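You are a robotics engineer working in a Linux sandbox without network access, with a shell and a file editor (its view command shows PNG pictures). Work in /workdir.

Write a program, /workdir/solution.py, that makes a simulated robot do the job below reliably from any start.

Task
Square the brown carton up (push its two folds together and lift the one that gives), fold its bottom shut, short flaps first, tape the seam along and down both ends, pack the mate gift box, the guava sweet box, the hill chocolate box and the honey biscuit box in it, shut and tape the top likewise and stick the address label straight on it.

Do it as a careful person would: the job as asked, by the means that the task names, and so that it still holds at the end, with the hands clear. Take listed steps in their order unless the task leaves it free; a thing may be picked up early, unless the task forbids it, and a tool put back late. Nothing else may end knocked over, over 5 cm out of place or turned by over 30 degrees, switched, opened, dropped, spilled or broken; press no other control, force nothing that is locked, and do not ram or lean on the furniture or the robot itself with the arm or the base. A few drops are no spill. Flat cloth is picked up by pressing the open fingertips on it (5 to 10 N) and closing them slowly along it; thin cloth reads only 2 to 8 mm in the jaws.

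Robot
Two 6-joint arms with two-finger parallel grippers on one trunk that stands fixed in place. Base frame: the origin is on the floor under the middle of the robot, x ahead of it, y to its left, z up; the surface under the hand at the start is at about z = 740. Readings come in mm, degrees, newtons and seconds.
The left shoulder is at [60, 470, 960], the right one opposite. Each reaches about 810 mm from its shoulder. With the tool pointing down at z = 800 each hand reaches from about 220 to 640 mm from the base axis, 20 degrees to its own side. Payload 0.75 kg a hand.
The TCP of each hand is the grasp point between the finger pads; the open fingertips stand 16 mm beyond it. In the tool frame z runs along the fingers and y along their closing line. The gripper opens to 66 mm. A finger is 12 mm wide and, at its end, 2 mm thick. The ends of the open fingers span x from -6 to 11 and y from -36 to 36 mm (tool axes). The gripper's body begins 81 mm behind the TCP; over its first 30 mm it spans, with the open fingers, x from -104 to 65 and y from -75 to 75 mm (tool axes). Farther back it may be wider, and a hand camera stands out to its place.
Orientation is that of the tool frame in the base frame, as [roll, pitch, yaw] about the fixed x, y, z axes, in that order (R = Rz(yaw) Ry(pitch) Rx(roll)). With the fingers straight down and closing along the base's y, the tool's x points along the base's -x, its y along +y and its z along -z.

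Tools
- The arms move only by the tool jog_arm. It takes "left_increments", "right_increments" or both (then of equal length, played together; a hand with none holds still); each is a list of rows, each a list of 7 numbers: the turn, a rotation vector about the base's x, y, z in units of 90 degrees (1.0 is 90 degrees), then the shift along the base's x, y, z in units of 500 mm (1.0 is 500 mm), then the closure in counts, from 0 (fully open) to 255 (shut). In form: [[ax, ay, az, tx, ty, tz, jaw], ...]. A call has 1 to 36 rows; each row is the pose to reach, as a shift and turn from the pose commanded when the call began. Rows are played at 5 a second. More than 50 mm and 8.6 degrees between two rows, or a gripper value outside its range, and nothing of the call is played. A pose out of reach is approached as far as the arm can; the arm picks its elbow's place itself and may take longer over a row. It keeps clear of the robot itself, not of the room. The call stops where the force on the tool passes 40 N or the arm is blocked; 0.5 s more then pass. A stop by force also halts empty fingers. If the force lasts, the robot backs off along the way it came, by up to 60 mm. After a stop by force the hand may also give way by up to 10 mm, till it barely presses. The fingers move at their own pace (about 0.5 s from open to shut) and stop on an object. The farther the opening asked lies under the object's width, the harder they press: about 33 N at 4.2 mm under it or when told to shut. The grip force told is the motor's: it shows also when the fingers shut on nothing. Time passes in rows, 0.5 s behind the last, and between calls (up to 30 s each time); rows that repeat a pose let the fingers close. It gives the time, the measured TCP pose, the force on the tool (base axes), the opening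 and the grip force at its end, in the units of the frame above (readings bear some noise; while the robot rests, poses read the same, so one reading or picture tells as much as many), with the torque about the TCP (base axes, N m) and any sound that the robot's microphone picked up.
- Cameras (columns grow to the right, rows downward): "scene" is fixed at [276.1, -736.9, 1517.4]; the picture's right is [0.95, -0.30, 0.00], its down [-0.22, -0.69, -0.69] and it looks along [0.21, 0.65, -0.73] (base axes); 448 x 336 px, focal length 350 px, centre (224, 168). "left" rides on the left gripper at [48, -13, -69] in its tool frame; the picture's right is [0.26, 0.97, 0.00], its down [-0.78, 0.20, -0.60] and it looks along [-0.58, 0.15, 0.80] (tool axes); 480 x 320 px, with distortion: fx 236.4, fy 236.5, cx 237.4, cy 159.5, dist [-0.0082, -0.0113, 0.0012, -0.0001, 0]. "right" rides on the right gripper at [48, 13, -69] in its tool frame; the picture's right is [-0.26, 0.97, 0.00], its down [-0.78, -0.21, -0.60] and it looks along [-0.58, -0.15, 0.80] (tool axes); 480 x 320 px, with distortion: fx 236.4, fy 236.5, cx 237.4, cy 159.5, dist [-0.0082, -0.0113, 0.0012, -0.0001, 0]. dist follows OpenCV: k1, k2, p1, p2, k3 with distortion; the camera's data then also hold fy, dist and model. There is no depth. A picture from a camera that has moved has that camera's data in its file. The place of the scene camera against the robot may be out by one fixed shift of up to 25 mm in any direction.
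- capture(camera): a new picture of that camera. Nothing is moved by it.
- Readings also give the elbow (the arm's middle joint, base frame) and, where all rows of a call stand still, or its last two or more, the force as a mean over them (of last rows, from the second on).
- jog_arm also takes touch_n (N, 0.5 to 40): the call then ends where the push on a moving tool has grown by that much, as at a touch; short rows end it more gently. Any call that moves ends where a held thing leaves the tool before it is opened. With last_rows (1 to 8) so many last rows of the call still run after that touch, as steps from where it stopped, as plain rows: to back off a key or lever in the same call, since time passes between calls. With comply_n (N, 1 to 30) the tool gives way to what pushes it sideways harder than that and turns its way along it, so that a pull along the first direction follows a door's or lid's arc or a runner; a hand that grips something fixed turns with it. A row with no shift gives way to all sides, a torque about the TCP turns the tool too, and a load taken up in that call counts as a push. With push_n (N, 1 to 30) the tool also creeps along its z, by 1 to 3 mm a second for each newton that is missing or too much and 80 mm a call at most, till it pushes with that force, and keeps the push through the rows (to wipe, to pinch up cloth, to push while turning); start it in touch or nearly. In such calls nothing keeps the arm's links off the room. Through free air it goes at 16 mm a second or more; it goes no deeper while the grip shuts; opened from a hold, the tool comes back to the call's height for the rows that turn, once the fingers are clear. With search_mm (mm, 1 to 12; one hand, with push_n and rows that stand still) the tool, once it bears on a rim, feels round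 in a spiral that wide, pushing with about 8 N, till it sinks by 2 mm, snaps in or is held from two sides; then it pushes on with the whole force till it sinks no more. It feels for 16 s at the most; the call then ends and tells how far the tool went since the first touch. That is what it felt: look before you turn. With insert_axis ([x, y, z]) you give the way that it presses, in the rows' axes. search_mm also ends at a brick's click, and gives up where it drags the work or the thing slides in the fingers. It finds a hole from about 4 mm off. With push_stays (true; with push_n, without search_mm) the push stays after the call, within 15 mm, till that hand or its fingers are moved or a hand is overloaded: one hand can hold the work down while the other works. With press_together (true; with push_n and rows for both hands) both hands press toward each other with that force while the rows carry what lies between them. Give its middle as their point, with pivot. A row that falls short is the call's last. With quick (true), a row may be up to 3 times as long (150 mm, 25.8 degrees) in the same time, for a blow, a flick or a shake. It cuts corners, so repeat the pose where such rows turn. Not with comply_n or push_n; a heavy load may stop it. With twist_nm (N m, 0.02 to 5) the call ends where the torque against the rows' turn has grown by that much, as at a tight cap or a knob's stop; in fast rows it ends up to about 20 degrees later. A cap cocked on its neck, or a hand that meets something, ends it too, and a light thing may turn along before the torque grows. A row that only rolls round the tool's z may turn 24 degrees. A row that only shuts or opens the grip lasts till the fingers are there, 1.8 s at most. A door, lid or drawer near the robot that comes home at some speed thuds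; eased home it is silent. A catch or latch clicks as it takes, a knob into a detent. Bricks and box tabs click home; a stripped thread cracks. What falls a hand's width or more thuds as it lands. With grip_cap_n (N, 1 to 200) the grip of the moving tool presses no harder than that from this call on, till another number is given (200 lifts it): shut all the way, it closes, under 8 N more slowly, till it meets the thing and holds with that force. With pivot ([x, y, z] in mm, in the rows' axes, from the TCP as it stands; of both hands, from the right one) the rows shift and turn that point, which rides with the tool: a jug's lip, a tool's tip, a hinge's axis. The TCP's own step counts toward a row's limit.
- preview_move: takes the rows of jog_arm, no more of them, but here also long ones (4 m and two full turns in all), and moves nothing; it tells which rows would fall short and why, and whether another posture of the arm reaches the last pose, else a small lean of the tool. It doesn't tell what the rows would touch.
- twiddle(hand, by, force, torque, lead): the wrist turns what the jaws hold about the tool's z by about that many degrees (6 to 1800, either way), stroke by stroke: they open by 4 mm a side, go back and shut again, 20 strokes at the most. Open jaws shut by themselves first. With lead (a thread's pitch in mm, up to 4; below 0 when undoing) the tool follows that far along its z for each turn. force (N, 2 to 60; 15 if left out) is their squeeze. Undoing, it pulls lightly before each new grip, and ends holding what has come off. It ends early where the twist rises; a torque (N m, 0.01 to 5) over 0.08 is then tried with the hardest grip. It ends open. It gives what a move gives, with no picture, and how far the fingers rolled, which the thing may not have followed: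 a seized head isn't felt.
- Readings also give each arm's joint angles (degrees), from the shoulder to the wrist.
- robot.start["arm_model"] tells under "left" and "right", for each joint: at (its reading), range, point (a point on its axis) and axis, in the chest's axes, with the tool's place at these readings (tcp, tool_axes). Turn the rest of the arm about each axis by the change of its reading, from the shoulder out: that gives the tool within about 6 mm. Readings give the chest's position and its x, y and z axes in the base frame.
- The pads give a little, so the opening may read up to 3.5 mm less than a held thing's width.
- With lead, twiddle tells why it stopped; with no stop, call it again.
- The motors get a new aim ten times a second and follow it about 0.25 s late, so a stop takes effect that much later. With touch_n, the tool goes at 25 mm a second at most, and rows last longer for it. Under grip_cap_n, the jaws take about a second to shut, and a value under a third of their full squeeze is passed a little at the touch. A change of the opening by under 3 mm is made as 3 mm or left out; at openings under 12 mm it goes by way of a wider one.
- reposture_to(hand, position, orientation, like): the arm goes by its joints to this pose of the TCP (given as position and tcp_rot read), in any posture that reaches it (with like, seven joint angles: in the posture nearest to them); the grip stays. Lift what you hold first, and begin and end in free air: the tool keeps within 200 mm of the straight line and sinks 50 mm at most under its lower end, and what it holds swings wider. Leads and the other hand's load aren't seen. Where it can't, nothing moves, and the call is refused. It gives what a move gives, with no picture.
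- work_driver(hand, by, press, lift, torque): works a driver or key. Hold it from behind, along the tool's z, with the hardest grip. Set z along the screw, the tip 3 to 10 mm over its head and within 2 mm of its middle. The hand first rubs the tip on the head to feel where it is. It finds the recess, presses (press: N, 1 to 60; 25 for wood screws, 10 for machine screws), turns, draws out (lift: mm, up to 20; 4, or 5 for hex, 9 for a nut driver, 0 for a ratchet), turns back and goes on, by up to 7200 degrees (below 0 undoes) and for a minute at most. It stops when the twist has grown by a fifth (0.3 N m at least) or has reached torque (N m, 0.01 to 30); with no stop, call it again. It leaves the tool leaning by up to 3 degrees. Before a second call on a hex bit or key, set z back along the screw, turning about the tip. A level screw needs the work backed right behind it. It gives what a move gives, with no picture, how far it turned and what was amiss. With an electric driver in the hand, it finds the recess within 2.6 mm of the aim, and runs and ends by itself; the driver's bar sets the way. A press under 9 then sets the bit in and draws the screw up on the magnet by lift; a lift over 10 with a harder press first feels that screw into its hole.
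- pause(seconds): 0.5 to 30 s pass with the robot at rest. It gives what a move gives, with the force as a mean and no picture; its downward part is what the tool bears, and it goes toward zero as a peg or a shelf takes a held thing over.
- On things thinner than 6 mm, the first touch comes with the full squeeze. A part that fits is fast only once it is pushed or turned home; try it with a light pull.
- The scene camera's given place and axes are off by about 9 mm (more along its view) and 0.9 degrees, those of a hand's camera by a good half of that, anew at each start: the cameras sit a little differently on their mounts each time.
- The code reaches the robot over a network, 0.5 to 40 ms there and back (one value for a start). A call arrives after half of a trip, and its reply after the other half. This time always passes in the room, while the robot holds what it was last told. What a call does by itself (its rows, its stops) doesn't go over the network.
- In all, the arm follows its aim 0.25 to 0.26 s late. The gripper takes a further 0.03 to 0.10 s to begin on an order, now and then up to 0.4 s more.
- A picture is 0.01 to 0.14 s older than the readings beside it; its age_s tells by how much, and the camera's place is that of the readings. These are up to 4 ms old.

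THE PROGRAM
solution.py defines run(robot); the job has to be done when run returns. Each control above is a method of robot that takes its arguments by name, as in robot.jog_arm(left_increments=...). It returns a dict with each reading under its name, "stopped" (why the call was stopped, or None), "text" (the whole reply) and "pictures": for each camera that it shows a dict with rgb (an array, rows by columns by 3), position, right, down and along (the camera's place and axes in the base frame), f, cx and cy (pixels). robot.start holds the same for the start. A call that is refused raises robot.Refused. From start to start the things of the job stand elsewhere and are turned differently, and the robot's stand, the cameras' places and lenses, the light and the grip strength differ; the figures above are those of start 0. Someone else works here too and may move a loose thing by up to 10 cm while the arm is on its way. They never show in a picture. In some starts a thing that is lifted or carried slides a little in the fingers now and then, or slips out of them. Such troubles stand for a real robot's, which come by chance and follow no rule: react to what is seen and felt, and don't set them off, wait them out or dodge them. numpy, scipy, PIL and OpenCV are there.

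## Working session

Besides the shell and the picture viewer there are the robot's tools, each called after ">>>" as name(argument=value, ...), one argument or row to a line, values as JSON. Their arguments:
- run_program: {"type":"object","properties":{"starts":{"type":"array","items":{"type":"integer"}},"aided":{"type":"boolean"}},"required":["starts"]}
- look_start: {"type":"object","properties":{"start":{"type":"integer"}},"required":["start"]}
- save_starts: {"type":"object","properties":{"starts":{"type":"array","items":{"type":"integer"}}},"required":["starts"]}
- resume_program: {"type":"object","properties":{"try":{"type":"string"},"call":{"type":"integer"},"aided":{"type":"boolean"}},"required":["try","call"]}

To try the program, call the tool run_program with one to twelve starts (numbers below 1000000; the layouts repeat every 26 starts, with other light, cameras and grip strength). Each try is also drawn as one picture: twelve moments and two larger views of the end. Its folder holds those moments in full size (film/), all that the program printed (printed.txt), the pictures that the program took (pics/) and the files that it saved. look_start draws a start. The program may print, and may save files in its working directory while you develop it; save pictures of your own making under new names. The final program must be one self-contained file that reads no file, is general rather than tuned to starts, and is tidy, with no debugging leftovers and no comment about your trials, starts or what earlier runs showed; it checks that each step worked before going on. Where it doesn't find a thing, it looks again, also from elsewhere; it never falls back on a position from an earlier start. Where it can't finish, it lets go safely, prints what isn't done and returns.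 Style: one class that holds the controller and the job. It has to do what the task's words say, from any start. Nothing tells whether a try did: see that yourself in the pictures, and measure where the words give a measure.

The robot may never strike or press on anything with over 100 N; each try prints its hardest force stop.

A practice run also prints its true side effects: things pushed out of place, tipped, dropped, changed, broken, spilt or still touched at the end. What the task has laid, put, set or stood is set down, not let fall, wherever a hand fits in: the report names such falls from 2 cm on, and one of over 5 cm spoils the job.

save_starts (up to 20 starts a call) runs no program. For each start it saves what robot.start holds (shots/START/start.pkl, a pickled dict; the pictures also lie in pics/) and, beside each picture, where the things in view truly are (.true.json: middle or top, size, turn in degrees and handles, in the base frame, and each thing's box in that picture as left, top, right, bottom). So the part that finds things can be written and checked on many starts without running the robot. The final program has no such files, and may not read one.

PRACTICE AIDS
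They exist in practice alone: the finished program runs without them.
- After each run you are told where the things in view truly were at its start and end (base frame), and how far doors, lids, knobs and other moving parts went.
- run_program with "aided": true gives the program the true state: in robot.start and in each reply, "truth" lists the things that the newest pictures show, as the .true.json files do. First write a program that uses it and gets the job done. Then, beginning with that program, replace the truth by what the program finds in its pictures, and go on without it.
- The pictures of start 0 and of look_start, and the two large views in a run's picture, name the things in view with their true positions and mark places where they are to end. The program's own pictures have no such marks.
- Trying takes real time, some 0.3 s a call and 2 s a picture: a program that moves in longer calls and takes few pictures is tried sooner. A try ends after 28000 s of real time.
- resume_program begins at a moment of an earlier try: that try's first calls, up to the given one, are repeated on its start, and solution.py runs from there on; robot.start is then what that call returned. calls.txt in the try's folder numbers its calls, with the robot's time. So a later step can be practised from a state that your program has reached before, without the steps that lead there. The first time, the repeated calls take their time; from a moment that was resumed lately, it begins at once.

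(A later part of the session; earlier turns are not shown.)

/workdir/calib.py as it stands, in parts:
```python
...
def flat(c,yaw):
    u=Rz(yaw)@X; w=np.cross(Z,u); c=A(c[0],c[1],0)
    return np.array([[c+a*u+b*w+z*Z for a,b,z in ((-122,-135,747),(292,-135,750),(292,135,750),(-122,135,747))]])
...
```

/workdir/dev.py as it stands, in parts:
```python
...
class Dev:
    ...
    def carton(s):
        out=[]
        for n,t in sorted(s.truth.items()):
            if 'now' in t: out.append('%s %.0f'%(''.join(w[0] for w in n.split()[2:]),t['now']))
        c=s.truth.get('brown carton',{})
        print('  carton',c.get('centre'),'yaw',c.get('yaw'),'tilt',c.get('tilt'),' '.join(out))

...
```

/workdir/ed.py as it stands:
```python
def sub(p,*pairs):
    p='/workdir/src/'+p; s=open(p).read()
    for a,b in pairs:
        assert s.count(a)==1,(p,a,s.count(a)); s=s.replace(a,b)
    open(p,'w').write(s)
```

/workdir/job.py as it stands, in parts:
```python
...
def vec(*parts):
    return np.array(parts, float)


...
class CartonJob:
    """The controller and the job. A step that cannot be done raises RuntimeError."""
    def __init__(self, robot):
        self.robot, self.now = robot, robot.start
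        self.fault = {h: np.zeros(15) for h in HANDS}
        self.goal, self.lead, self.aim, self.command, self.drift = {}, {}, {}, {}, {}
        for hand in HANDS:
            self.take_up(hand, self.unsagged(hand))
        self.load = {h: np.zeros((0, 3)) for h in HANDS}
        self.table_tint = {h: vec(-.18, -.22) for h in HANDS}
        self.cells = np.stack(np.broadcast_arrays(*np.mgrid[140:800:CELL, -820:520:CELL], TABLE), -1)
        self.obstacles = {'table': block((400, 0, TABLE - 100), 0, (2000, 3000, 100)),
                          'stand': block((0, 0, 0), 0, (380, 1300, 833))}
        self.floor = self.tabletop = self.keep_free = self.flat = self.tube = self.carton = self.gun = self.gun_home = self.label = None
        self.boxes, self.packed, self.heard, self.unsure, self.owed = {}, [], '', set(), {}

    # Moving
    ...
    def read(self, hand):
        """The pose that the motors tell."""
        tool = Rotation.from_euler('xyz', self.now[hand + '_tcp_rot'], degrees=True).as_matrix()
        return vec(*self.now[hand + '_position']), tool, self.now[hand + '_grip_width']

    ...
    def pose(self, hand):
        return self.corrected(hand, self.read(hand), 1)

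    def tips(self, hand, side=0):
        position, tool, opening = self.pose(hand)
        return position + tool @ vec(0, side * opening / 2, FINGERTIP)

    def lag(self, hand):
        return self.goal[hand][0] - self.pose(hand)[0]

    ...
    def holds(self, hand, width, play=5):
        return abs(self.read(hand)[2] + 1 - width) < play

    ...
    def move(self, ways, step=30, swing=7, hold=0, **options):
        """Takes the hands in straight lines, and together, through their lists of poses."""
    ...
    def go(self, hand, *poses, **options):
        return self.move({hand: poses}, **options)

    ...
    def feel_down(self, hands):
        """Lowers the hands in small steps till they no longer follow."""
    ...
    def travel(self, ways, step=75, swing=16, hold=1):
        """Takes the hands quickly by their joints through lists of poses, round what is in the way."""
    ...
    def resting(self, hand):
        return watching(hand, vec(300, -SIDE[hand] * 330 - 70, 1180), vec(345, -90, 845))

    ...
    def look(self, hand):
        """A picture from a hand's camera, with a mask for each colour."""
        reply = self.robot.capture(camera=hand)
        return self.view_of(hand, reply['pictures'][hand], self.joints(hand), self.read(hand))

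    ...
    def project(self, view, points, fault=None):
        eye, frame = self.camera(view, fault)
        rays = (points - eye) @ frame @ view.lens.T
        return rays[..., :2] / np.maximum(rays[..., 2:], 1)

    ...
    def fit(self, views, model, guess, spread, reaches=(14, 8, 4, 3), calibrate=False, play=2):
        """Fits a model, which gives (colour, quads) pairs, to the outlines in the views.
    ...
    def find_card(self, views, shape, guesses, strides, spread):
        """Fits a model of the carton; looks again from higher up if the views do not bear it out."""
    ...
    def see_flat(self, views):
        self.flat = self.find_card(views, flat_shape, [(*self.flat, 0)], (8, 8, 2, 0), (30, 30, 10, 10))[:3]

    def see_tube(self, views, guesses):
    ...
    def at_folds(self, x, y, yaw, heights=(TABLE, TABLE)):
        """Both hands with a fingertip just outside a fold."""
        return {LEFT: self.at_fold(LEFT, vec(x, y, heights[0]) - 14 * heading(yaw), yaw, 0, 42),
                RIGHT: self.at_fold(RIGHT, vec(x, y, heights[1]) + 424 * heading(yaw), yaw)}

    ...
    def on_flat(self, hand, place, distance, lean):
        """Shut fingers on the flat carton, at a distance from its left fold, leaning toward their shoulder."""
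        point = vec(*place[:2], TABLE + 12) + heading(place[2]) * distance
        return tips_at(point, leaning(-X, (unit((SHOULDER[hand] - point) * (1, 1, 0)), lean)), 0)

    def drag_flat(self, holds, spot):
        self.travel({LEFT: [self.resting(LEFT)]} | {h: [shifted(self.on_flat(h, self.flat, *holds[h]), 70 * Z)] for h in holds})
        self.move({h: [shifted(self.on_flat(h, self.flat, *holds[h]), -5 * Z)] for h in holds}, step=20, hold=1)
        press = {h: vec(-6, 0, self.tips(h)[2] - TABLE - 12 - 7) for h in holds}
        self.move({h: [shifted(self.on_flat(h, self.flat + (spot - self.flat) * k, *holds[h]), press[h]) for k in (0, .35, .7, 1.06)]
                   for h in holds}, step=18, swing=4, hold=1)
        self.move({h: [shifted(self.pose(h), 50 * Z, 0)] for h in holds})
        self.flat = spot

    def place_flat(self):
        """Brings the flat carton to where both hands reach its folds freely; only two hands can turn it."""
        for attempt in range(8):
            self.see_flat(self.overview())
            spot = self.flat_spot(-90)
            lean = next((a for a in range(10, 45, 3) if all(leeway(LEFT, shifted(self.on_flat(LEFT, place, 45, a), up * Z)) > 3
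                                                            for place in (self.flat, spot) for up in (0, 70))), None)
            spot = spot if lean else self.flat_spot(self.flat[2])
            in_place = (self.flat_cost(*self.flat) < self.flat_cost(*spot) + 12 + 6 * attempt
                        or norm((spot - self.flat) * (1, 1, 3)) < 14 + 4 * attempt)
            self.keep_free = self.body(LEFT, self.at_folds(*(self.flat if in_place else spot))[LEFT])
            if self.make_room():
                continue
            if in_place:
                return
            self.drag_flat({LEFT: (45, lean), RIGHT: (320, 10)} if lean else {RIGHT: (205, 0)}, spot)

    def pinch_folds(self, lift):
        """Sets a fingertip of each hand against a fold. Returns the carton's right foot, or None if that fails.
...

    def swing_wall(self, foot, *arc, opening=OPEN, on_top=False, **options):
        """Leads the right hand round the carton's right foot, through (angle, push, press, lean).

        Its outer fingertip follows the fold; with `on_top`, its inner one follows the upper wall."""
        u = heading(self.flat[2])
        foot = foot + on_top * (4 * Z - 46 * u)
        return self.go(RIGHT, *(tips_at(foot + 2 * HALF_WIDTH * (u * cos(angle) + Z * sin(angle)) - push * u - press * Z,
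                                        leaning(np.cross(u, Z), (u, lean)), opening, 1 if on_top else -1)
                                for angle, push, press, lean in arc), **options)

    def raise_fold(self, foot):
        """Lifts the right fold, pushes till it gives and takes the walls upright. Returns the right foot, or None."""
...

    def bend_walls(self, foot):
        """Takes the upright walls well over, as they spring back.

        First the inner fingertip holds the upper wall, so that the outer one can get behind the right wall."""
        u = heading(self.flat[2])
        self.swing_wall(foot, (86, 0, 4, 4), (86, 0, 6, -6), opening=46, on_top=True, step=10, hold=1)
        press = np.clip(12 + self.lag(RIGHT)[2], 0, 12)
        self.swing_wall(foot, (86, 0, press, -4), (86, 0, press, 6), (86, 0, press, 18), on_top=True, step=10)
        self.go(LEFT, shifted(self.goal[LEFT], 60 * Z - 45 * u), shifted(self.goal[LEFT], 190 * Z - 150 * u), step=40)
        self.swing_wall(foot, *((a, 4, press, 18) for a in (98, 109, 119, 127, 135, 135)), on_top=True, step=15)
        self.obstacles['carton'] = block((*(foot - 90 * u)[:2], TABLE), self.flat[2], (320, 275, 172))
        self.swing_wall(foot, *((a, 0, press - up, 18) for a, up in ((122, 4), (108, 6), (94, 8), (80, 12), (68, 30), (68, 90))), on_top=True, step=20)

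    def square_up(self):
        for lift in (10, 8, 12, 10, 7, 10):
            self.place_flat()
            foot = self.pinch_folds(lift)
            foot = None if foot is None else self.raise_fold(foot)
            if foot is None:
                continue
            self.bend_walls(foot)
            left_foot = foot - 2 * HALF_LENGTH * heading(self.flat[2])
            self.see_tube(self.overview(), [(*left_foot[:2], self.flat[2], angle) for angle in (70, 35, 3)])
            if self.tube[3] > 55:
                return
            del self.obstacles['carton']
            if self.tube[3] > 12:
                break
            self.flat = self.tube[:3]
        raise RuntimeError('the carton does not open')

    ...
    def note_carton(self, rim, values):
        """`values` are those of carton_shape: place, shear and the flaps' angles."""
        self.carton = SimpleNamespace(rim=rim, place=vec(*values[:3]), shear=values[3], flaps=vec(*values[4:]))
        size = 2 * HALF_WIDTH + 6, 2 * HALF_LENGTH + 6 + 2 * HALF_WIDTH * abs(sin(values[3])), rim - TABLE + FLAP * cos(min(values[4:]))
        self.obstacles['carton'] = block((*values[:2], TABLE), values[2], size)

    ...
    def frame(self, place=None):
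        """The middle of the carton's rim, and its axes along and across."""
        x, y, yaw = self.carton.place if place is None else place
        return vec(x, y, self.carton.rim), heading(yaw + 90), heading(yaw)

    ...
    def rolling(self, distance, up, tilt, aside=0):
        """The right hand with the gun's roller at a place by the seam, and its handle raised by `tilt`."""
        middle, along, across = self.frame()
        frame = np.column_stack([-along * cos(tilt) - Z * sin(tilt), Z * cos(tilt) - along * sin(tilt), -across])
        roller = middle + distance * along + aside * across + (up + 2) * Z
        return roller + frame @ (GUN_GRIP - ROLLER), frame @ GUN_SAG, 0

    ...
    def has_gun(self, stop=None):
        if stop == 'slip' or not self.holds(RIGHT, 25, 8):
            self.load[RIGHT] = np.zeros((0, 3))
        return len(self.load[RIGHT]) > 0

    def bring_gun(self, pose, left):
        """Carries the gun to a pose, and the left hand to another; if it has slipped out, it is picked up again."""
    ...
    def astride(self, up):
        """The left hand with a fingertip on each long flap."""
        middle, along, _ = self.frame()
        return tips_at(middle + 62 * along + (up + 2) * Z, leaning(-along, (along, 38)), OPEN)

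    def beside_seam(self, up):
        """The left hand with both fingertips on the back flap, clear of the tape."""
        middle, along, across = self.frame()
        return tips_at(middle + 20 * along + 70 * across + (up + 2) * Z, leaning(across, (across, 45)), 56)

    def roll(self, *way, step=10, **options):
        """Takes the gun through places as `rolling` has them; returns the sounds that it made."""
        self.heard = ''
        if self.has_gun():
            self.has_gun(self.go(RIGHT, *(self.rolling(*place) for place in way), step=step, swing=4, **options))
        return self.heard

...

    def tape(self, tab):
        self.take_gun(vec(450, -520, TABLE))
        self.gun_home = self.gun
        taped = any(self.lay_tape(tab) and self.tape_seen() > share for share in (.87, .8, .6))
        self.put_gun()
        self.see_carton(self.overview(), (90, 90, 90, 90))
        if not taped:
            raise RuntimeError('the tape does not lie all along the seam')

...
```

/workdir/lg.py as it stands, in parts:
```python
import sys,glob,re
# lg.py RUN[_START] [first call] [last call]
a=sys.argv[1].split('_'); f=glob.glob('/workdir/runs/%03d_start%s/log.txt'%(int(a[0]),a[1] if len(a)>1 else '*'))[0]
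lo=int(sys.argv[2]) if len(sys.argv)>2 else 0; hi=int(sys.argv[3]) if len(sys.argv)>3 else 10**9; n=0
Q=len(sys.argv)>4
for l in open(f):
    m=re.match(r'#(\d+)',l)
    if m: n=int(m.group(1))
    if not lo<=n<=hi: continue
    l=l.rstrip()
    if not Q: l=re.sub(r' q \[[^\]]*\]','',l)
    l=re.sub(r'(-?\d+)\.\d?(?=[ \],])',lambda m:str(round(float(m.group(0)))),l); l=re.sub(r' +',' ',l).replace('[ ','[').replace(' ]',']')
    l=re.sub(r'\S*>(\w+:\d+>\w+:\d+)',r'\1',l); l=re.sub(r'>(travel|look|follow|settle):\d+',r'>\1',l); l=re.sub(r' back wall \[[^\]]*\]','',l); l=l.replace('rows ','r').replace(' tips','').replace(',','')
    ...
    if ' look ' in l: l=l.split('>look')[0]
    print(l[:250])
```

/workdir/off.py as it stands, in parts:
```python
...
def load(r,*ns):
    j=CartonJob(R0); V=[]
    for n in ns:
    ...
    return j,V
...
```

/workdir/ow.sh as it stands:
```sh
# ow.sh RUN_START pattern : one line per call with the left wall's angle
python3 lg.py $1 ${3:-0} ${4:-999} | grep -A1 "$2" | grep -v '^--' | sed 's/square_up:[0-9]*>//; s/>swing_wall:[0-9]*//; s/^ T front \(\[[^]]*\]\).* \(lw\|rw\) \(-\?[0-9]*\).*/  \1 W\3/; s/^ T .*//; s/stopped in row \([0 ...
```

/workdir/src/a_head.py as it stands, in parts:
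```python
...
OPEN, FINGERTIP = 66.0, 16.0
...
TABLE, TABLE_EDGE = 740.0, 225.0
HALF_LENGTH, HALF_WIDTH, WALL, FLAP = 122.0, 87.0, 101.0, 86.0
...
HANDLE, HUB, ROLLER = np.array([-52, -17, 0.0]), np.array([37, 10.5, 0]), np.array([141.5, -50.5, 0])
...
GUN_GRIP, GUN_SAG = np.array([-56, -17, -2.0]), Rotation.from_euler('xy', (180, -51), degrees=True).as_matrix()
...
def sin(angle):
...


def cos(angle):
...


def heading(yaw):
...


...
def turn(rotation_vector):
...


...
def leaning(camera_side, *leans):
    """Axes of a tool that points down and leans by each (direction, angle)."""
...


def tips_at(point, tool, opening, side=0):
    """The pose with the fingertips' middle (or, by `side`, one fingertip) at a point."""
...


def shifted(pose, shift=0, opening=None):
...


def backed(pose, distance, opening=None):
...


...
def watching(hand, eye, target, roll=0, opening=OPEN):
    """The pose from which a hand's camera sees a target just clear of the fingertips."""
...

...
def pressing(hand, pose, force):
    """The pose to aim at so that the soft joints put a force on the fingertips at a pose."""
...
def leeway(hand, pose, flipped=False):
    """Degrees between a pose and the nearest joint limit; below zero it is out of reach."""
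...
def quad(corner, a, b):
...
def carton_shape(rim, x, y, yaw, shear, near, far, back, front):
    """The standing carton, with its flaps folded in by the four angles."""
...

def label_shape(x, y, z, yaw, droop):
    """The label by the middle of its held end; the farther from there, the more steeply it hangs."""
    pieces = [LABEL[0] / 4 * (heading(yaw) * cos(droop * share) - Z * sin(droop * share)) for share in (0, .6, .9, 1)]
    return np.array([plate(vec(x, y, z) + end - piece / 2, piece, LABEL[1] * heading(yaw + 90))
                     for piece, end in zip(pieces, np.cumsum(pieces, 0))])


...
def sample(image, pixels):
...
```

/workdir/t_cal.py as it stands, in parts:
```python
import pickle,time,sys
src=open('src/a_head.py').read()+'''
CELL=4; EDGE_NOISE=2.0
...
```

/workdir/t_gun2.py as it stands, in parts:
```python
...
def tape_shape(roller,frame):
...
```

View /workdir/view/a.png

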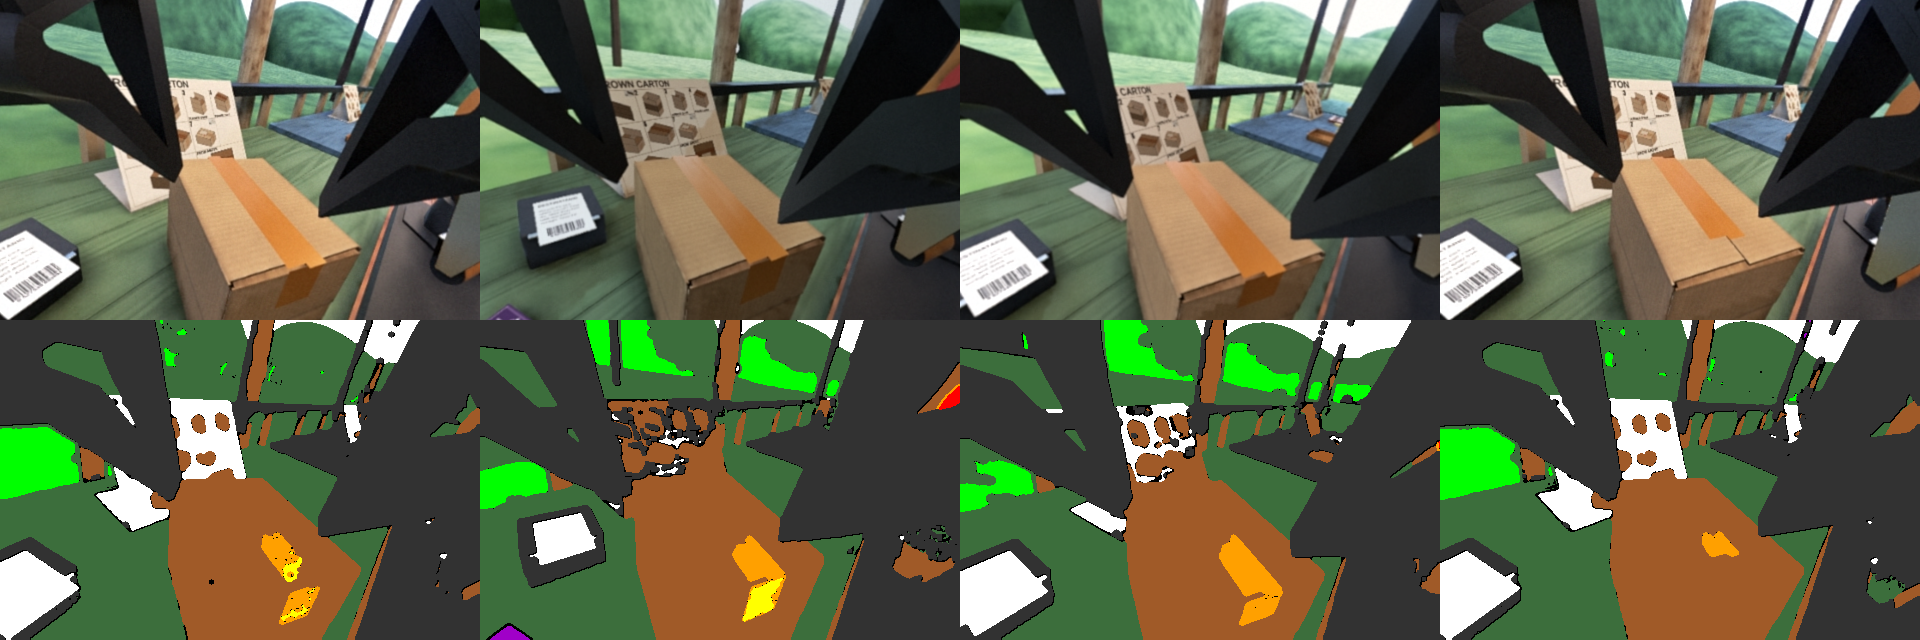

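```bash
cd /workdir; python3 - <<'E'
from off import *
np.set_printoptions(precision=0,linewidth=200)
for r,n in (('96_25',192),('97_1',293),('94_9',148),('94_25',175)):
    j,(v,)=load(r,n); j.note_carton(927,(372,-90,66,0,90,90,90,90)); c=j.carton
    place,sd,ag=j.fit([v], lambda w: [('card', carton_shape(c.rim, *w, 0, *c.flaps))], c.place, (10, 10, 3), (14,10, 6, 4))
    m,a,b=j.frame(place); print(r,place,'%.2f'%ag)
    for s,e,k in ((m-116*a+2*Z,m+116*a+2*Z,20),(m+124*a-5*Z,m+124*a-75*Z,15)):
        pts=np.linspace(s,e,k)+vec(-10,10,-58,58)[:,None,None]*b
        L=np.log(sample(v.rgb,j.project(v,pts))+8); d=100*(L[:2].mean(0)-L[2:].mean(0))
        print(' r-g',d[:,0]-d[:,1]); print(' r-b',d[:,0]-d[:,2])
E
sh tp.sh 96_25 176 192 | cut -c1-150;  sh tp.sh 97_1 276 293 | cut -c1-150
```

```text
96_25 [377. -99.  65.] 0.92
 r-g [30. 16. 15. 15. 17. 16. 17. 16. 16. 17. 19. 21. 21. 24. 25. 24. 25. 22. 21. 20.]
 r-b [43. 25. 27. 29. 29. 30. 32. 30. 32. 34. 37. 45. 51. 56. 62. 65. 66. 63. 62. 58.]
 r-g [12.  1. 18. 25. 22. 25. 25. 24. 23. 24. 22. 22. 20. 21. 31.]
 r-b [43. 14. 55. 79. 74. 77. 76. 71. 71. 73. 69. 70. 64. 68. 89.]
97_1 [375. -98.  67.] 0.79
 r-g [-1. -0.  2.  4.  5.  6.  8.  9. 10. 11. 13. 13. 15. 18. 21. 26. 39. 27. 27. 21.]
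 r-b [-14. -10.  -7.  -2.   4.   5.  10.  14.  17.  20.  23.  25.  30.  37.  46.  61.  96.  72.  74.  65.]
 r-g [26. 20. 20. 21. 21. 21. 24. 21. 19. 20. 14.  1. 12. 12. 12.]
 r-b [88. 68. 64. 69. 65. 67. 73. 66. 68. 69. 47.  6. 30. 33. 30.]
94_9 [380. -98.  64.] 0.65
 r-g [15.  8.  7.  7.  8.  9. 10. 10. 11. 12. 13. 15. 18. 20. 23. 25. 26. 27. 27. 27.]
 r-b [25.  4.  4.  6. 10. 11. 12. 13. 15. 19. 23. 27. 33. 40. 50. 63. 69. 73. 72. 72.]
 r-g [21. 20. 13. 17. 22. 23. 24. 22. 23. 22. 23. 31. 19. 14. 15.]
 r-b [60. 59. 32. 42. 70. 66. 68. 65. 68. 67. 67. 80. 44. 36. 36.]
94_25 [372. -99.  65.] 0.92
 r-g [25. 17. 15. 16. 17. 16. 16. 16. 19. 18. 20. 23. 23. 23. 25. 24. 24.  5.  2.  1.]
 r-b [34. 28. 30. 29. 30. 30. 28. 29. 33. 34. 42. 48. 54. 58. 65. 66. 63. 12.  1.  3.]
 r-g [ 3. -2.  2. -1. -2. -0. -0.  1. -3.  0. -0. -1.  1. 13. 15.]
 r-b [ 9. -5.  6. -1. -2.  0.  0. -1. -1.  2.  1. -2.  2. 29. 32.]

181 1586 lag [0 -1 -1] rip, rip, rip  [98 3 12] t27 s[0 -1] read [106 -10 -2] 33 M -0.58 w 22.9[98 3 12] t27 s[0 -1] read [106 -10 -2] 33 
183 1586 lag [0 -1 -1]  [107 2 12] t25 s[0 -1] read [116 -13 -2] 31 M -0.51 w 22.9
184 1586 lag [-1 0 -1]  [113 1 12] t25 s[0 -1] read [122 -12 -2] 31 M -0.60 w 22.9
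185 1586 lag [0 0 -1]  [122 1 11] t25 s[0 -1] read [130 -12 -2] 31 M -0.55 w 22.9
186 1586 lag [3 0 8]  [151 -2 -22] t34 s[0 -1] read [143 -15 -14] 33 M 0.35 w 21.8
187 1378 lag [22 -4 5] rip  [136 2 -58] t27 s[-2 -1] read [126 -10 -45] 24 M 0.96 w 21.8
188 1379 lag [4 -1 11] snap  [156 -2 -56] t58 s[2 -1] read [140 -14 -45] 54 M 0.20 w 22.2
189 1381 lag [5 -5 8]  [195 -97 54] t61 s[1 -1] read [183 -108 62] 58 M 0.33 w 21.8
   taped 1.00 192
   taped 0.85 192

281 1586 lag [0 0 -2] rip, rip, rip  [96 -4 11] t27 s[0 1] read [109 5 -1] 33 M -0.52 w 22.4[96 -4 11] t27 s[0 1] read [109 5 -1] 33 
283 1586 lag [-2 1 -2] rip  [104 0 13] t24 s[1 0] read [117 8 -1] 31 M -0.50 w 22.4
284 1586 lag [-2 1 -1]  [112 -2 13] t24 s[1 1] read [124 9 -1] 31 M -0.56 w 22.4
285 1586 lag [-1 1 -1]  [120 2 11] t25 s[0 0] read [132 9 -1] 31 M -0.57 w 22.4
286 1586 lag [3 1 7]  [144 -4 -15] t31 s[0 1] read [145 5 -12] 32 M 0.21 w 21.8
287 1378 lag [17 -2 5] rip, rip  [132 0 -49] t24 s[-1 1] read [131 9 -44] 24 M 0.75 w 21.8
288 1379 lag [2 -1 8]  [151 -1 -46] t55 s[1 1] read [150 8 -42] 54 M 0.12 w 21.8
289 1379 lag [3 0 11] snap  [151 -3 -48] t64 s[0 2] read [149 5 -44] 64 M 0.11 w 21.8
290 1381 lag [4 -2 6]  [191 -102 59] t59 s[0 2] read [188 -92 63] 58 M 0.31 w 21.8
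   taped 0.55 293
   taped 1.00 293
```

```bash
cd /workdir; for s in 6 11 2 7 25; do echo "== $s"; sh ow.sh 94_$s 'bend_walls\|raise_fold:1082' 0 999 150 | tail -7; done; grep -n "def raise_fold" job.py
```

```text
== 6
#78 t92 raise_fold:1082 r16 | r [368 -317 923] lag [-1 4 0] F [-4 -4 0] w 46.1  [369 -205 743] W87
#79 t93 bend_walls:1097 r5 | r [368 -314 923] lag [-1 3 -2] F [-5 -4 1] w 45.8  [368 -206 743] W87
#80 t95 bend_walls:1099 r6 | r [367 -320 910] lag [0 0 -5] F [2 1 7] w 65.9
#81 t97 bend_walls:1100 r7 | l [367 67 928] lag [-1 0 0] F [5 -5 -1] w 0.0  [370 -128 742] W27
#82 t100 bend_walls:1101 r14 | r [365 -184 853] lag [1 3 0] F [-4 -3 1] w 65.9  [370 -128 742] W27
#83 t104 bend_walls:1103 r18 | r [365 -374 981] lag [2 1 1] F [-1 0 -4] w 65.9  [370 -128 742] W27

== 11
#85 t96 raise_fold:1082 r16 | r [402 -216 922] lag [-2 4 0] F [-5 -4 0] w 46.3  [404 -101 745] W86
#86 t98 bend_walls:1097 r5 | r [402 -209 919] lag [-1 0 0] F [-6 -5 -1] w 46.0  [405 -102 742] W21
#87 t99 bend_walls:1099 r6 | r [401 -216 899] lag [-1 -1 1] F [6 4 -1] w 66.0  [405 -102 742] W21
#88 t101 bend_walls:1100 r7 | l [407 166 927] lag [-2 1 2] F [6 -4 -2] w 0.0  [405 -102 742] W21
#89 t105 bend_walls:1101 r14 | r [404 -78 850] lag [-1 0 0] F [-5 -6 1] w 66.0  [405 -102 742] W21
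#90 t109 bend_walls:1103 r18 | r [401 -270 977] lag [-2 0 1] F [1 0 -4] w 66.0  [405 -102 742] W21

== 2
#94 t115 raise_fold:1082 r16 | r [399 -233 923] lag [-1 2 1] F [-4 -6 -1] w 46.2  [403 -130 743] W89
#95 t116 bend_walls:1097 r5 | r [399 -232 921] lag [0 -2 0] F [-6 -4 0] w 46.0  [402 -131 742] W22
#96 t118 bend_walls:1099 r6 | r [400 -241 902] lag [-2 -1 0] F [7 4 -1] w 66.0  [402 -131 742] W22
#97 t120 bend_walls:1100 r7 | l [405 144 927] lag [1 -3 0] F [6 -3 -2] w 0.0  [402 -131 742] W22
#98 t123 bend_walls:1101 r14 | r [403 -103 851] lag [-1 0 0] F [-5 -6 0] w 66.0  [402 -131 742] W22
#99 t127 bend_walls:1103 r17 | r [397 -294 978] lag [0 -2 2] F [0 -1 -4] w 66.0  [402 -131 742] W22

== 7
#82 t103 raise_fold:1082 r16 | r [368 -230 922] lag [-3 2 0] F [-5 -5 1] w 46.2  [371 -118 745] W87
#83 t105 bend_walls:1097 r5 | r [368 -224 922] lag [-3 0 -3] F [-6 -5 4] w 45.8
#84 t107 bend_walls:1099 r6 | r [368 -233 910] lag [-3 1 -6] F [2 1 6] w 65.7
#85 t108 bend_walls:1100 r7 | l [373 153 924] lag [-3 -1 6] F [6 -3 -2] w 0.0  [368 -47 742] W28
#86 t112 bend_walls:1101 r14 | r [370 -94 854] lag [-1 0 -1] F [-4 -5 2] w 65.7  [368 -47 742] W28
#87 t116 bend_walls:1103 r18 | r [366 -286 981] lag [-3 1 1] F [0 1 -3] w 65.7  [368 -47 742] W28

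== 25
#105 t127 raise_fold:1082 r16 | r [384 -245 922] lag [-2 2 0] F [-5 -5 0] w 46.2  [385 -134 743] W89
#106 t128 bend_walls:1097 r5 | r [384 -244 922] lag [-2 -1 -3] F [-6 -6 2] w 45.9  [385 -135 743] W89
#107 t130 bend_walls:1099 r6 | r [385 -251 909] lag [-3 -3 -6] F [4 2 5] w 65.9  [385 -135 743] W89
#108 t132 bend_walls:1100 r7 | l [381 127 930] lag [1 2 2] F [5 -3 -1] w 0.0  [385 -135 742] W89
#109 t135 bend_walls:1101 r14 | r [389 -115 862] lag [-6 1 -9] F [-6 -9 11] w 65.9  [388 -118 742] W135
#110 t139 bend_walls:1103 r18 | r [382 -306 979] lag [-1 0 2] F [0 1 -4] w 65.9  [385 -120 742] W71

1075:    def raise_fold(self, foot):
```

```bash
cd /workdir; cp -r src src_094; PYTHONPATH=. python3 - <<'E'
from ed import sub
sub('a_head.py',
('''def label_shape(''','''def tape_shape(roller, frame):
    """The side of the gun's roll, and of the tape from there round the roller, that faces the carton."""
    bends = [HUB - ROLLER + 52 * heading(a) for a in (170, 220, 270)] + [11 * heading(a) for a in (265, 330)]
    return np.array([quad(a - 23 * Z, b - a, 46 * Z) for a, b in zip(bends, bends[1:])]) @ frame.T + roller


def label_shape('''),
("self.boxes, self.packed, self.heard, self.unsure, self.owed = {}, [], '', set(), {}",
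 "self.boxes, self.packed, self.heard, self.unsure, self.owed, self.gun_aside = {}, [], '', set(), {}, 0"))
s=open('src/g_tape.py').read()
a=s.index('    def roll(self'); b=s.index('    def tape(self')
s=s[:a]+'''    def along_seam(self):
        """The left hand where its camera looks along the seam."""
        middle, along, across = self.frame()
        return watching(LEFT, middle + 225 * along + 20 * across + 185 * Z, middle - 45 * along + 10 * Z)

    def sight_gun(self, flaps):
        """Notes how far aside the gun has to be aimed for its roller to be on the seam."""
        view, c, (position, tool, _) = self.look(LEFT), self.carton, self.pose(RIGHT)
        frame = tool @ GUN_SAG.T
        roller = position + frame @ (ROLLER - GUN_GRIP)
        place, _, carton_agrees = self.fit([view], lambda v: [('card', carton_shape(c.rim, *v, 0, *flaps))],
                                           c.place, (12, 12, 4), (20, 12, 6, 4))
        miss, _, gun_agrees = self.fit([view], lambda v: [('orange', tape_shape(roller + frame @ v[:3], frame @ turn(Y * v[3])))],
                                       (0, 0, 0, 0), (6, 6, 20, 3), (28, 16, 8, 4))
        if min(carton_agrees, gun_agrees) > .3:
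            middle, _, across = self.frame(place)
            aside = (roller + frame @ miss[:3] - middle) @ across
            c.place[2] = (c.place[2] + place[2]) / 2
            middle, _, across = self.frame()
            self.gun_aside = (roller - middle) @ across - aside

    def roll(self, *way, step=10, **options):
        """Takes the gun through places as `rolling` has them; returns the sounds that it made."""
        self.heard = ''
        if self.has_gun():
            self.has_gun(self.go(RIGHT, *(self.rolling(*place) for place in way), step=step, swing=4, **options))
        return self.heard

    def start_tape(self, low):
        """Presses the roller on the far end till the tape is heard to run off. Returns where it is aimed, or None."""
        self.roll((-162, -10, 90), step=30)
        sighted = self.gun_aside
        for aim, aside in (-88, 0), (-82, 16), (-82, -16), (-72, 0):
            self.gun_aside = sighted + aside
            self.roll((-157, low, 95), step=30)
            self.roll((aim, low, 100, 10), hold=1)
            if 'rip' in self.roll((aim, low + 27, 100, 10), step=7):
                return aim
            self.roll((-157, low + 27, 92), step=25)
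        self.roll((-160, 0, 88), (-175, 45, 86), step=25)
        return None

    def roll_along(self, aim):
        """Rolls over the far edge and along the seam, till the roller drops over the near edge. Returns where that was."""
        self.roll((aim, 0, 100, 10), (aim - 8, 12, 98, 8), (aim - 8, 21, 96, 5), (aim - 8, 8, 90, 0), (-62, 4, 66, -4), step=8)
        self.go(LEFT, self.astride(15), self.astride(60))
        self.travel({LEFT: [self.along_seam()]})
        self.sight_gun((90, 90, 90, 90))
        self.travel({LEFT: [self.beside_seam(45)]})
        self.go(LEFT, self.beside_seam(-14), step=14)
        self.roll((-30, 2, 60), (40, -2, 52), (90, -5, 40), (112, -5, 34), step=14)
        level = self.lag(RIGHT)[2]
        for edge in range(122, 175, 7):
            self.roll((edge, -5, 32), step=7)
            if self.lag(RIGHT)[2] > level + 5:
                break
        return edge

    def end_tape(self, edge, low):
        """Rolls down the near end, and raises the handle till the blade cuts. Returns whether it was heard to."""
        self.roll((edge, 0, 26), (edge - 4, 2, 22), (114, -1, 22), (105, -5, 22), (105, low, 22), step=7)
        cut = any('snap' in self.roll((105, low, tilt - 20), (108, low, tilt - 10), (120, low, tilt - 4), (140, low, tilt), step=7)
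                  for tilt in (56, 66))
        self.roll((165, -20, 58), (175, 10, 58), (175, 70, 58), (175, 70, 58, -100), step=25)
        return cut

    def lay_tape(self, tab):
        """Rolls tape up the far end, along the seam and down the near end, while the left hand holds the carton.

        Tape only takes where the roller bears hard on the card, so the roller is aimed well into the carton;
        the jaws and the joints give. Returns whether a strip was laid and cut."""
        self.gun_aside = 0
        self.bring_gun(self.rolling(-175, 50, 86), self.along_seam())
        self.sight_gun(self.carton.flaps)
        self.travel({LEFT: [self.astride(75)]})
        self.go(LEFT, self.astride(40), self.astride(-14), step=15)
        if self.tips(LEFT)[2] > self.carton.rim + 20:
            raise RuntimeError('the long flaps do not go down')
        aim = self.start_tape(15 - tab)
        laid = aim is not None and self.end_tape(self.roll_along(aim), 26 - tab)
        self.go(LEFT, shifted(self.goal[LEFT], 65 * Z))
        return laid

    def taped(self, view, start, end):
        """The share of a line that is orange in a view: as red as the card beside it, but less blue."""
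        points = np.linspace(start, end, 20) + vec(10, -10, -58, 58)[:, None, None] * self.frame()[2]
        shades = np.log(sample(view.rgb, self.project(view, points)) + 8)
        red, _, blue = (shades[:2] - np.median(np.vstack(shades[2:]), 0)).T
        return ((red > -.3) & (red - blue > .14)).any(1).mean()

    def tape_seen(self):
        """Whether the strip is seen to come along the seam and to go down the near end; farther off it glares."""
        middle, along, across = self.frame()
        self.travel({LEFT: [watching(LEFT, middle + 235 * along + 150 * across + 190 * Z, middle + 50 * along)]})
        view, c = self.look(LEFT), self.carton
        place, _, agree = self.fit([view], lambda v: [('card', carton_shape(c.rim, *v, 0, 90, 90, 90, 90))], c.place, (10, 10, 3), (14, 10, 6, 4))
        if agree > .45:
            self.note_carton(c.rim, (*c.place, 0, 90, 90, 90, 90))
        middle, along, _ = self.frame(place)
        end = middle + (HALF_LENGTH + 2) * along
        return min(self.taped(view, middle + 20 * along + 2 * Z, middle + 112 * along + 2 * Z), self.taped(view, end - 12 * Z, end - 34 * Z)) > .72

'''+s[b:]
open('src/g_tape.py','w').write(s)
sub('g_tape.py',("roller = middle + distance * along + aside * across + (up + 2) * Z","roller = middle + distance * along + (aside + self.gun_aside) * across + (up + 2) * Z"),
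("taped = any(self.lay_tape(tab) and self.tape_seen() > share for share in (.87, .8, .6))","taped = any(self.lay_tape(tab) and self.tape_seen() for _ in range(3))"))
sub('e_open.py',
('''        self.travel({LEFT: [self.resting(LEFT)]} | {h: [shifted(self.on_flat(h, self.flat, *holds[h]), 70 * Z)] for h in holds})
        self.move({h: [shifted(self.on_flat(h, self.flat, *holds[h]), -5 * Z)] for h in holds}, step=20, hold=1)
        press = {h: vec(-6, 0, self.tips(h)[2] - TABLE - 12 - 7) for h in holds}
        self.move({h: [shifted(self.on_flat(h, self.flat + (spot - self.flat) * k, *holds[h]), press[h]) for k in (0, .35, .7, 1.06)]
                   for h in holds}, step=18, swing=4, hold=1)
        self.move({h: [shifted(self.pose(h), 50 * Z, 0)] for h in holds})
''','''        def pose(hand, share, shift):
            return shifted(self.on_flat(hand, self.flat + (spot - self.flat) * share, *holds[hand]), shift)

        rise = 60 + 2 * HALF_WIDTH * sin(self.ajar)
        self.travel({LEFT: [self.resting(LEFT)]} | {h: [pose(h, 0, rise * Z)] for h in holds})
        self.move({h: [pose(h, 0, 5 * Z)] for h in holds}, step=20, hold=1)
        self.feel_down(holds)
        touch = {h: vec(-6, 0, self.tips(h)[2] - TABLE - 14) for h in holds}
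        self.move({h: [pressing(h, pose(h, k, touch[h]), -7 * Z) for k in (0, .35, .7, 1.06)] for h in holds}, step=18, swing=4, hold=1)
        self.move({h: [shifted(self.pose(h), rise * Z, 0)] for h in holds})
'''),
("RIGHT: (320, 10)}","RIGHT: (245, 10)}"),
('''        self.flat = self.find_card(views, flat_shape, [(*self.flat, 0)], (8, 8, 2, 0), (30, 30, 10, 10))[:3]
''','''        """Finds the carton that lies flat or, after a try that failed, ajar."""
        if self.ajar:
            *place, self.ajar = self.find_card(views, tube_shape, [(*self.flat, self.ajar)], (8, 8, 2, 4), (30, 30, 10, 10))
        else:
            *place, _ = self.find_card(views, flat_shape, [(*self.flat, 0)], (8, 8, 2, 0), (30, 30, 10, 10))
        self.flat = vec(*place)
'''),
('''    def swing_wall(self, foot, *arc, opening=OPEN, on_top=False, **options):
        """Leads the right hand round the carton's right foot, through (angle, push, press, lean).
''','''    def on_wall(self, foot, *arc, opening=OPEN, on_top=False):
        """The right hand round the carton's right foot, through (angle, push, press, lean).
'''),
('''        return self.go(RIGHT, *(tips_at(foot + 2 * HALF_WIDTH * (u * cos(angle) + Z * sin(angle)) - push * u - press * Z,
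                                        leaning(np.cross(u, Z), (u, lean)), opening, 1 if on_top else -1)
                                for angle, push, press, lean in arc), **options)
''','''        return [tips_at(foot + 2 * HALF_WIDTH * (u * cos(angle) + Z * sin(angle)) - push * u - press * Z,
                        leaning(np.cross(u, Z), (u, lean)), opening, 1 if on_top else -1) for angle, push, press, lean in arc]

    def swing_wall(self, foot, *arc, opening=OPEN, on_top=False, **options):
        return self.go(RIGHT, *self.on_wall(foot, *arc, opening=opening, on_top=on_top), **options)
'''),
('''    def bend_walls(self, foot):''','''    def raise_again(self):
        """Takes the walls of a carton that stands ajar upright, against the left hand. Returns the right foot."""
        u = heading(self.flat[2])
        foot = vec(*self.flat[:2], TABLE + 3) + 2 * HALF_LENGTH * u
        over, down = (self.at_folds(*self.flat, (z, z))[LEFT] for z in (TABLE + 75, TABLE + 6))
        self.travel({LEFT: [over], RIGHT: self.on_wall(foot, (self.ajar, -24, -60, 17))})
        self.move({LEFT: [down], RIGHT: self.on_wall(foot, (self.ajar, -24, 10, 17))}, step=18)
        self.feel_down([LEFT])
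        foot += ((self.tips(LEFT) - foot) @ u + 2 * HALF_LENGTH + 3) * u
        self.swing_wall(foot, *((a, 4, 10, 17) for a in np.linspace(self.ajar, 85, 7)), step=12)
        self.swing_wall(foot, (85, 4, 10, 17), opening=46)
        return foot

    def bend_walls(self, foot):'''),
('''        First the inner fingertip holds the upper wall, so that the outer one can get behind the right wall."""
        u = heading(self.flat[2])
        self.swing_wall(foot, (86, 0, 4, 4), (86, 0, 6, -6), opening=46, on_top=True, step=10, hold=1)
        press = np.clip(12 + self.lag(RIGHT)[2], 0, 12)
        self.swing_wall(foot, (86, 0, press, -4), (86, 0, press, 6), (86, 0, press, 18), on_top=True, step=10)
''','''        First the inner fingertip holds the upper wall, so that the outer one can get behind the right wall.
        Its press also keeps the carton from sliding once the left hand has made way."""
        u = heading(self.flat[2])
        self.swing_wall(foot, (86, 2, 9, 8), (87, 2, 14, 1), (88, 2, 17, -6), opening=46, on_top=True, step=10, hold=1)
        press = 17 + np.clip(13 + self.lag(RIGHT)[2], -5, 7)
        self.swing_wall(foot, (89, 2, press, -4), (91, 2, press, 6), (94, 2, press, 18), on_top=True, step=10)
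'''),
('''        self.swing_wall(foot, *((a, 4, press, 18) for a in (98, 109, 119, 127, 135, 135)), on_top=True, step=15)
''','''        self.swing_wall(foot, *((a, 4, press - up, 18) for a, up in ((101, 0), (110, 3), (119, 6), (127, 8), (135, 9), (135, 9))), on_top=True, step=15)
'''),
("((122, 4), (108, 6), (94, 8), (80, 12), (68, 30), (68, 90))","((122, 13), (108, 15), (94, 17), (80, 21), (68, 39), (68, 99))"),
('''            foot = self.pinch_folds(lift)
            foot = None if foot is None else self.raise_fold(foot)
''','''            foot = self.raise_again() if self.ajar else self.pinch_folds(lift)
            foot = foot if foot is None or self.ajar else self.raise_fold(foot)
'''),
('''            if self.tube[3] > 12:
                break
            self.flat = self.tube[:3]
''','''            self.flat, self.ajar = self.tube[:3], self.tube[3] * (self.tube[3] > 10)
'''))
sub('a_head.py',("self.boxes, self.packed, self.heard, self.unsure, self.owed, self.gun_aside = {}, [], '', set(), {}, 0",
"self.boxes, self.packed, self.heard, self.unsure, self.owed = {}, [], '', set(), {}\n        self.ajar = self.gun_aside = 0"))
E
sh build.sh; python3 - <<'E'
from job import *
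np.set_printoptions(precision=1,suppress=True)
import off
j=CartonJob(off.R0)
for h,pl,d,l in ((RIGHT,(330,-60,-99),245,10),(RIGHT,(395,-10,-90),245,10),(LEFT,(330,-60,-99),45,20),(LEFT,(395,-10,-90),45,10),(RIGHT,(330,-100,-90),205,0)):
    p=j.on_flat(h,pl,d,l); q=pressing(h,p,-7*Z); print(h,backed(q,-16)[0]-backed(p,-16)[0],leeway(h,p))
E
cat mock.py | head -40
```

```text
right [-4.9 -3.5 -5.1] 35.16016557550216
right [-6.7 -4.3 -9.7] 44.73651470532233
left [ -4.9  10.7 -24.8] 13.459784837884214
left [ -5.7   9.  -23.6] 2.3315786984456395
right [-5.  -3.1 -6. ] 49.66718814464534
"""kinematic dry run of job.py: python3 mock.py START..."""
import sys,pickle,json,traceback,time
sys.path.insert(0,'/workdir')
from job import *
import job
np.set_printoptions(precision=0,suppress=True,linewidth=200)
def where(): return '>'.join('%s:%d'%(f.name,f.lineno) for f in traceback.extract_stack() if f.filename.endswith('job.py') and f.name not in('go','move','grip','send','run','<lambda>','<genexpr>'))[-70:]
def truth(s):
    T={}
    for k in (s,):
        for c in ['scene','left','right']:
            for t in json.load(open(f'/workdir/shots/{k}/pics/000_{c}.true.json'))['things']: T[t['name']]=t
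    return T
from scipy.spatial import cKDTree
def _box(x,y,d): return np.array(list(itertools.product(*[np.linspace(a,b,2+int((b-a)/9)) for a,b in (x,y,d)])))
_fix=np.vstack([_box((-22,22),(-78,78),(90,121)),_box((-125,-22),(-25,25),(109,156)),_box((42,65),(-22,22),(83,110)),_box((-30,30),(-30,30),(121,240))])
def dense(pose):
    F=[(x*(6+.4*min(d,57)),sd*(pose[2]/2+y*(2+.5*min(d,57))),d) for d in range(0,80,8) for x in (-1,0,1) for y in (0,1) for sd in (-1,1)]
    return (np.vstack([F,_fix])*(1,1,-1)+Z*16)@pose[1].T+pose[0]
def hands(a,b):
    A,B=dense(a),dense(b); d,i=cKDTree(A).query(B); k=d.argmin(); return d[k]-20,'left part',(A[i[k]]-a[0])@a[1],'right part',(B[k]-b[0])@b[1],'left at',a[0]
class Rob:
    class Refused(Exception): pass
    def __init__(s,n):
        s.start=pickle.load(open(f'/workdir/shots/{n}/start.pkl','rb')); s.r={k:v for k,v in s.start.items() if k!='pictures'}; s.t=0; s.calls=0; s.pics=0; s.j=None; s.seen=set()
        s.cmd={h:(vec(*s.r[h+'_position'])+Z*8,np.diag([-1.,1,-1]),66) for h in HANDS}
    def warn(s,kind,*a):
        w=where()
        if '_gun:' in w and kind in('right gun','right table'): return
        if 'drag_flat' in w and 'table' in kind or kind=='hands' and a[0]>-4: return
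        if (w,kind) not in s.seen: s.seen.add((w,kind)); print('  ',w,kind,*a)
    def put(s,h,pose,q):
        p=nudged(h,pose,q,sag(q)); s.cmd[h]=pose
        s.r[h+'_position']=p[0]; s.r[h+'_tcp_rot']=Rotation.from_matrix(p[1]).as_euler('xyz',degrees=True); s.r[h+'_grip_width']=pose[2]; s.r[h+'_joint angles']=np.insert(q,2,0)
    def out(s): s.calls+=1; return dict(s.r,stopped=None,text="heard: rip, snap",time_s=s.t)
    def jog_arm(s,**kw):
        c0=dict(s.cmd); hs=[h for h in HANDS if h+'_increments' in kw]; n=len(kw[hs[0]+'_increments']); worst={}
        for k in range(n):
            for h in hs:
                w=np.array(kw[h+'_increments'][k]); pose=(c0[h][0]+w[3:6]*500,turn(w[:3]*90)@c0[h][1],66*(1-w[6]/255)); f=3 if kw.get('quick') else 1Traceback (most recent call last):
  File "<stdin>", line 2, in <module>
  File "/workdir/ed.py", line 4, in sub
    assert s.count(a)==1,(p,a,s.count(a)); s=s.replace(a,b)
           ^^^^^^^^^^^^^
AssertionError: ('/workdir/src/a_head.py', "self.boxes, self.packed, self.heard, self.unsure, self.owed = {}, [], '', set(), {}", 0)
```

```bash
cd /workdir; grep -n "self.boxes, self.packed" -A2 src/*.py; diff -r src src_094 && echo same
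```

```text
src/b_move.py:16:        self.boxes, self.packed, self.heard, self.unsure, self.owed = {}, [], '', set(), {}
src/b_move.py-17-
src/b_move.py-18-    # Moving
same
```

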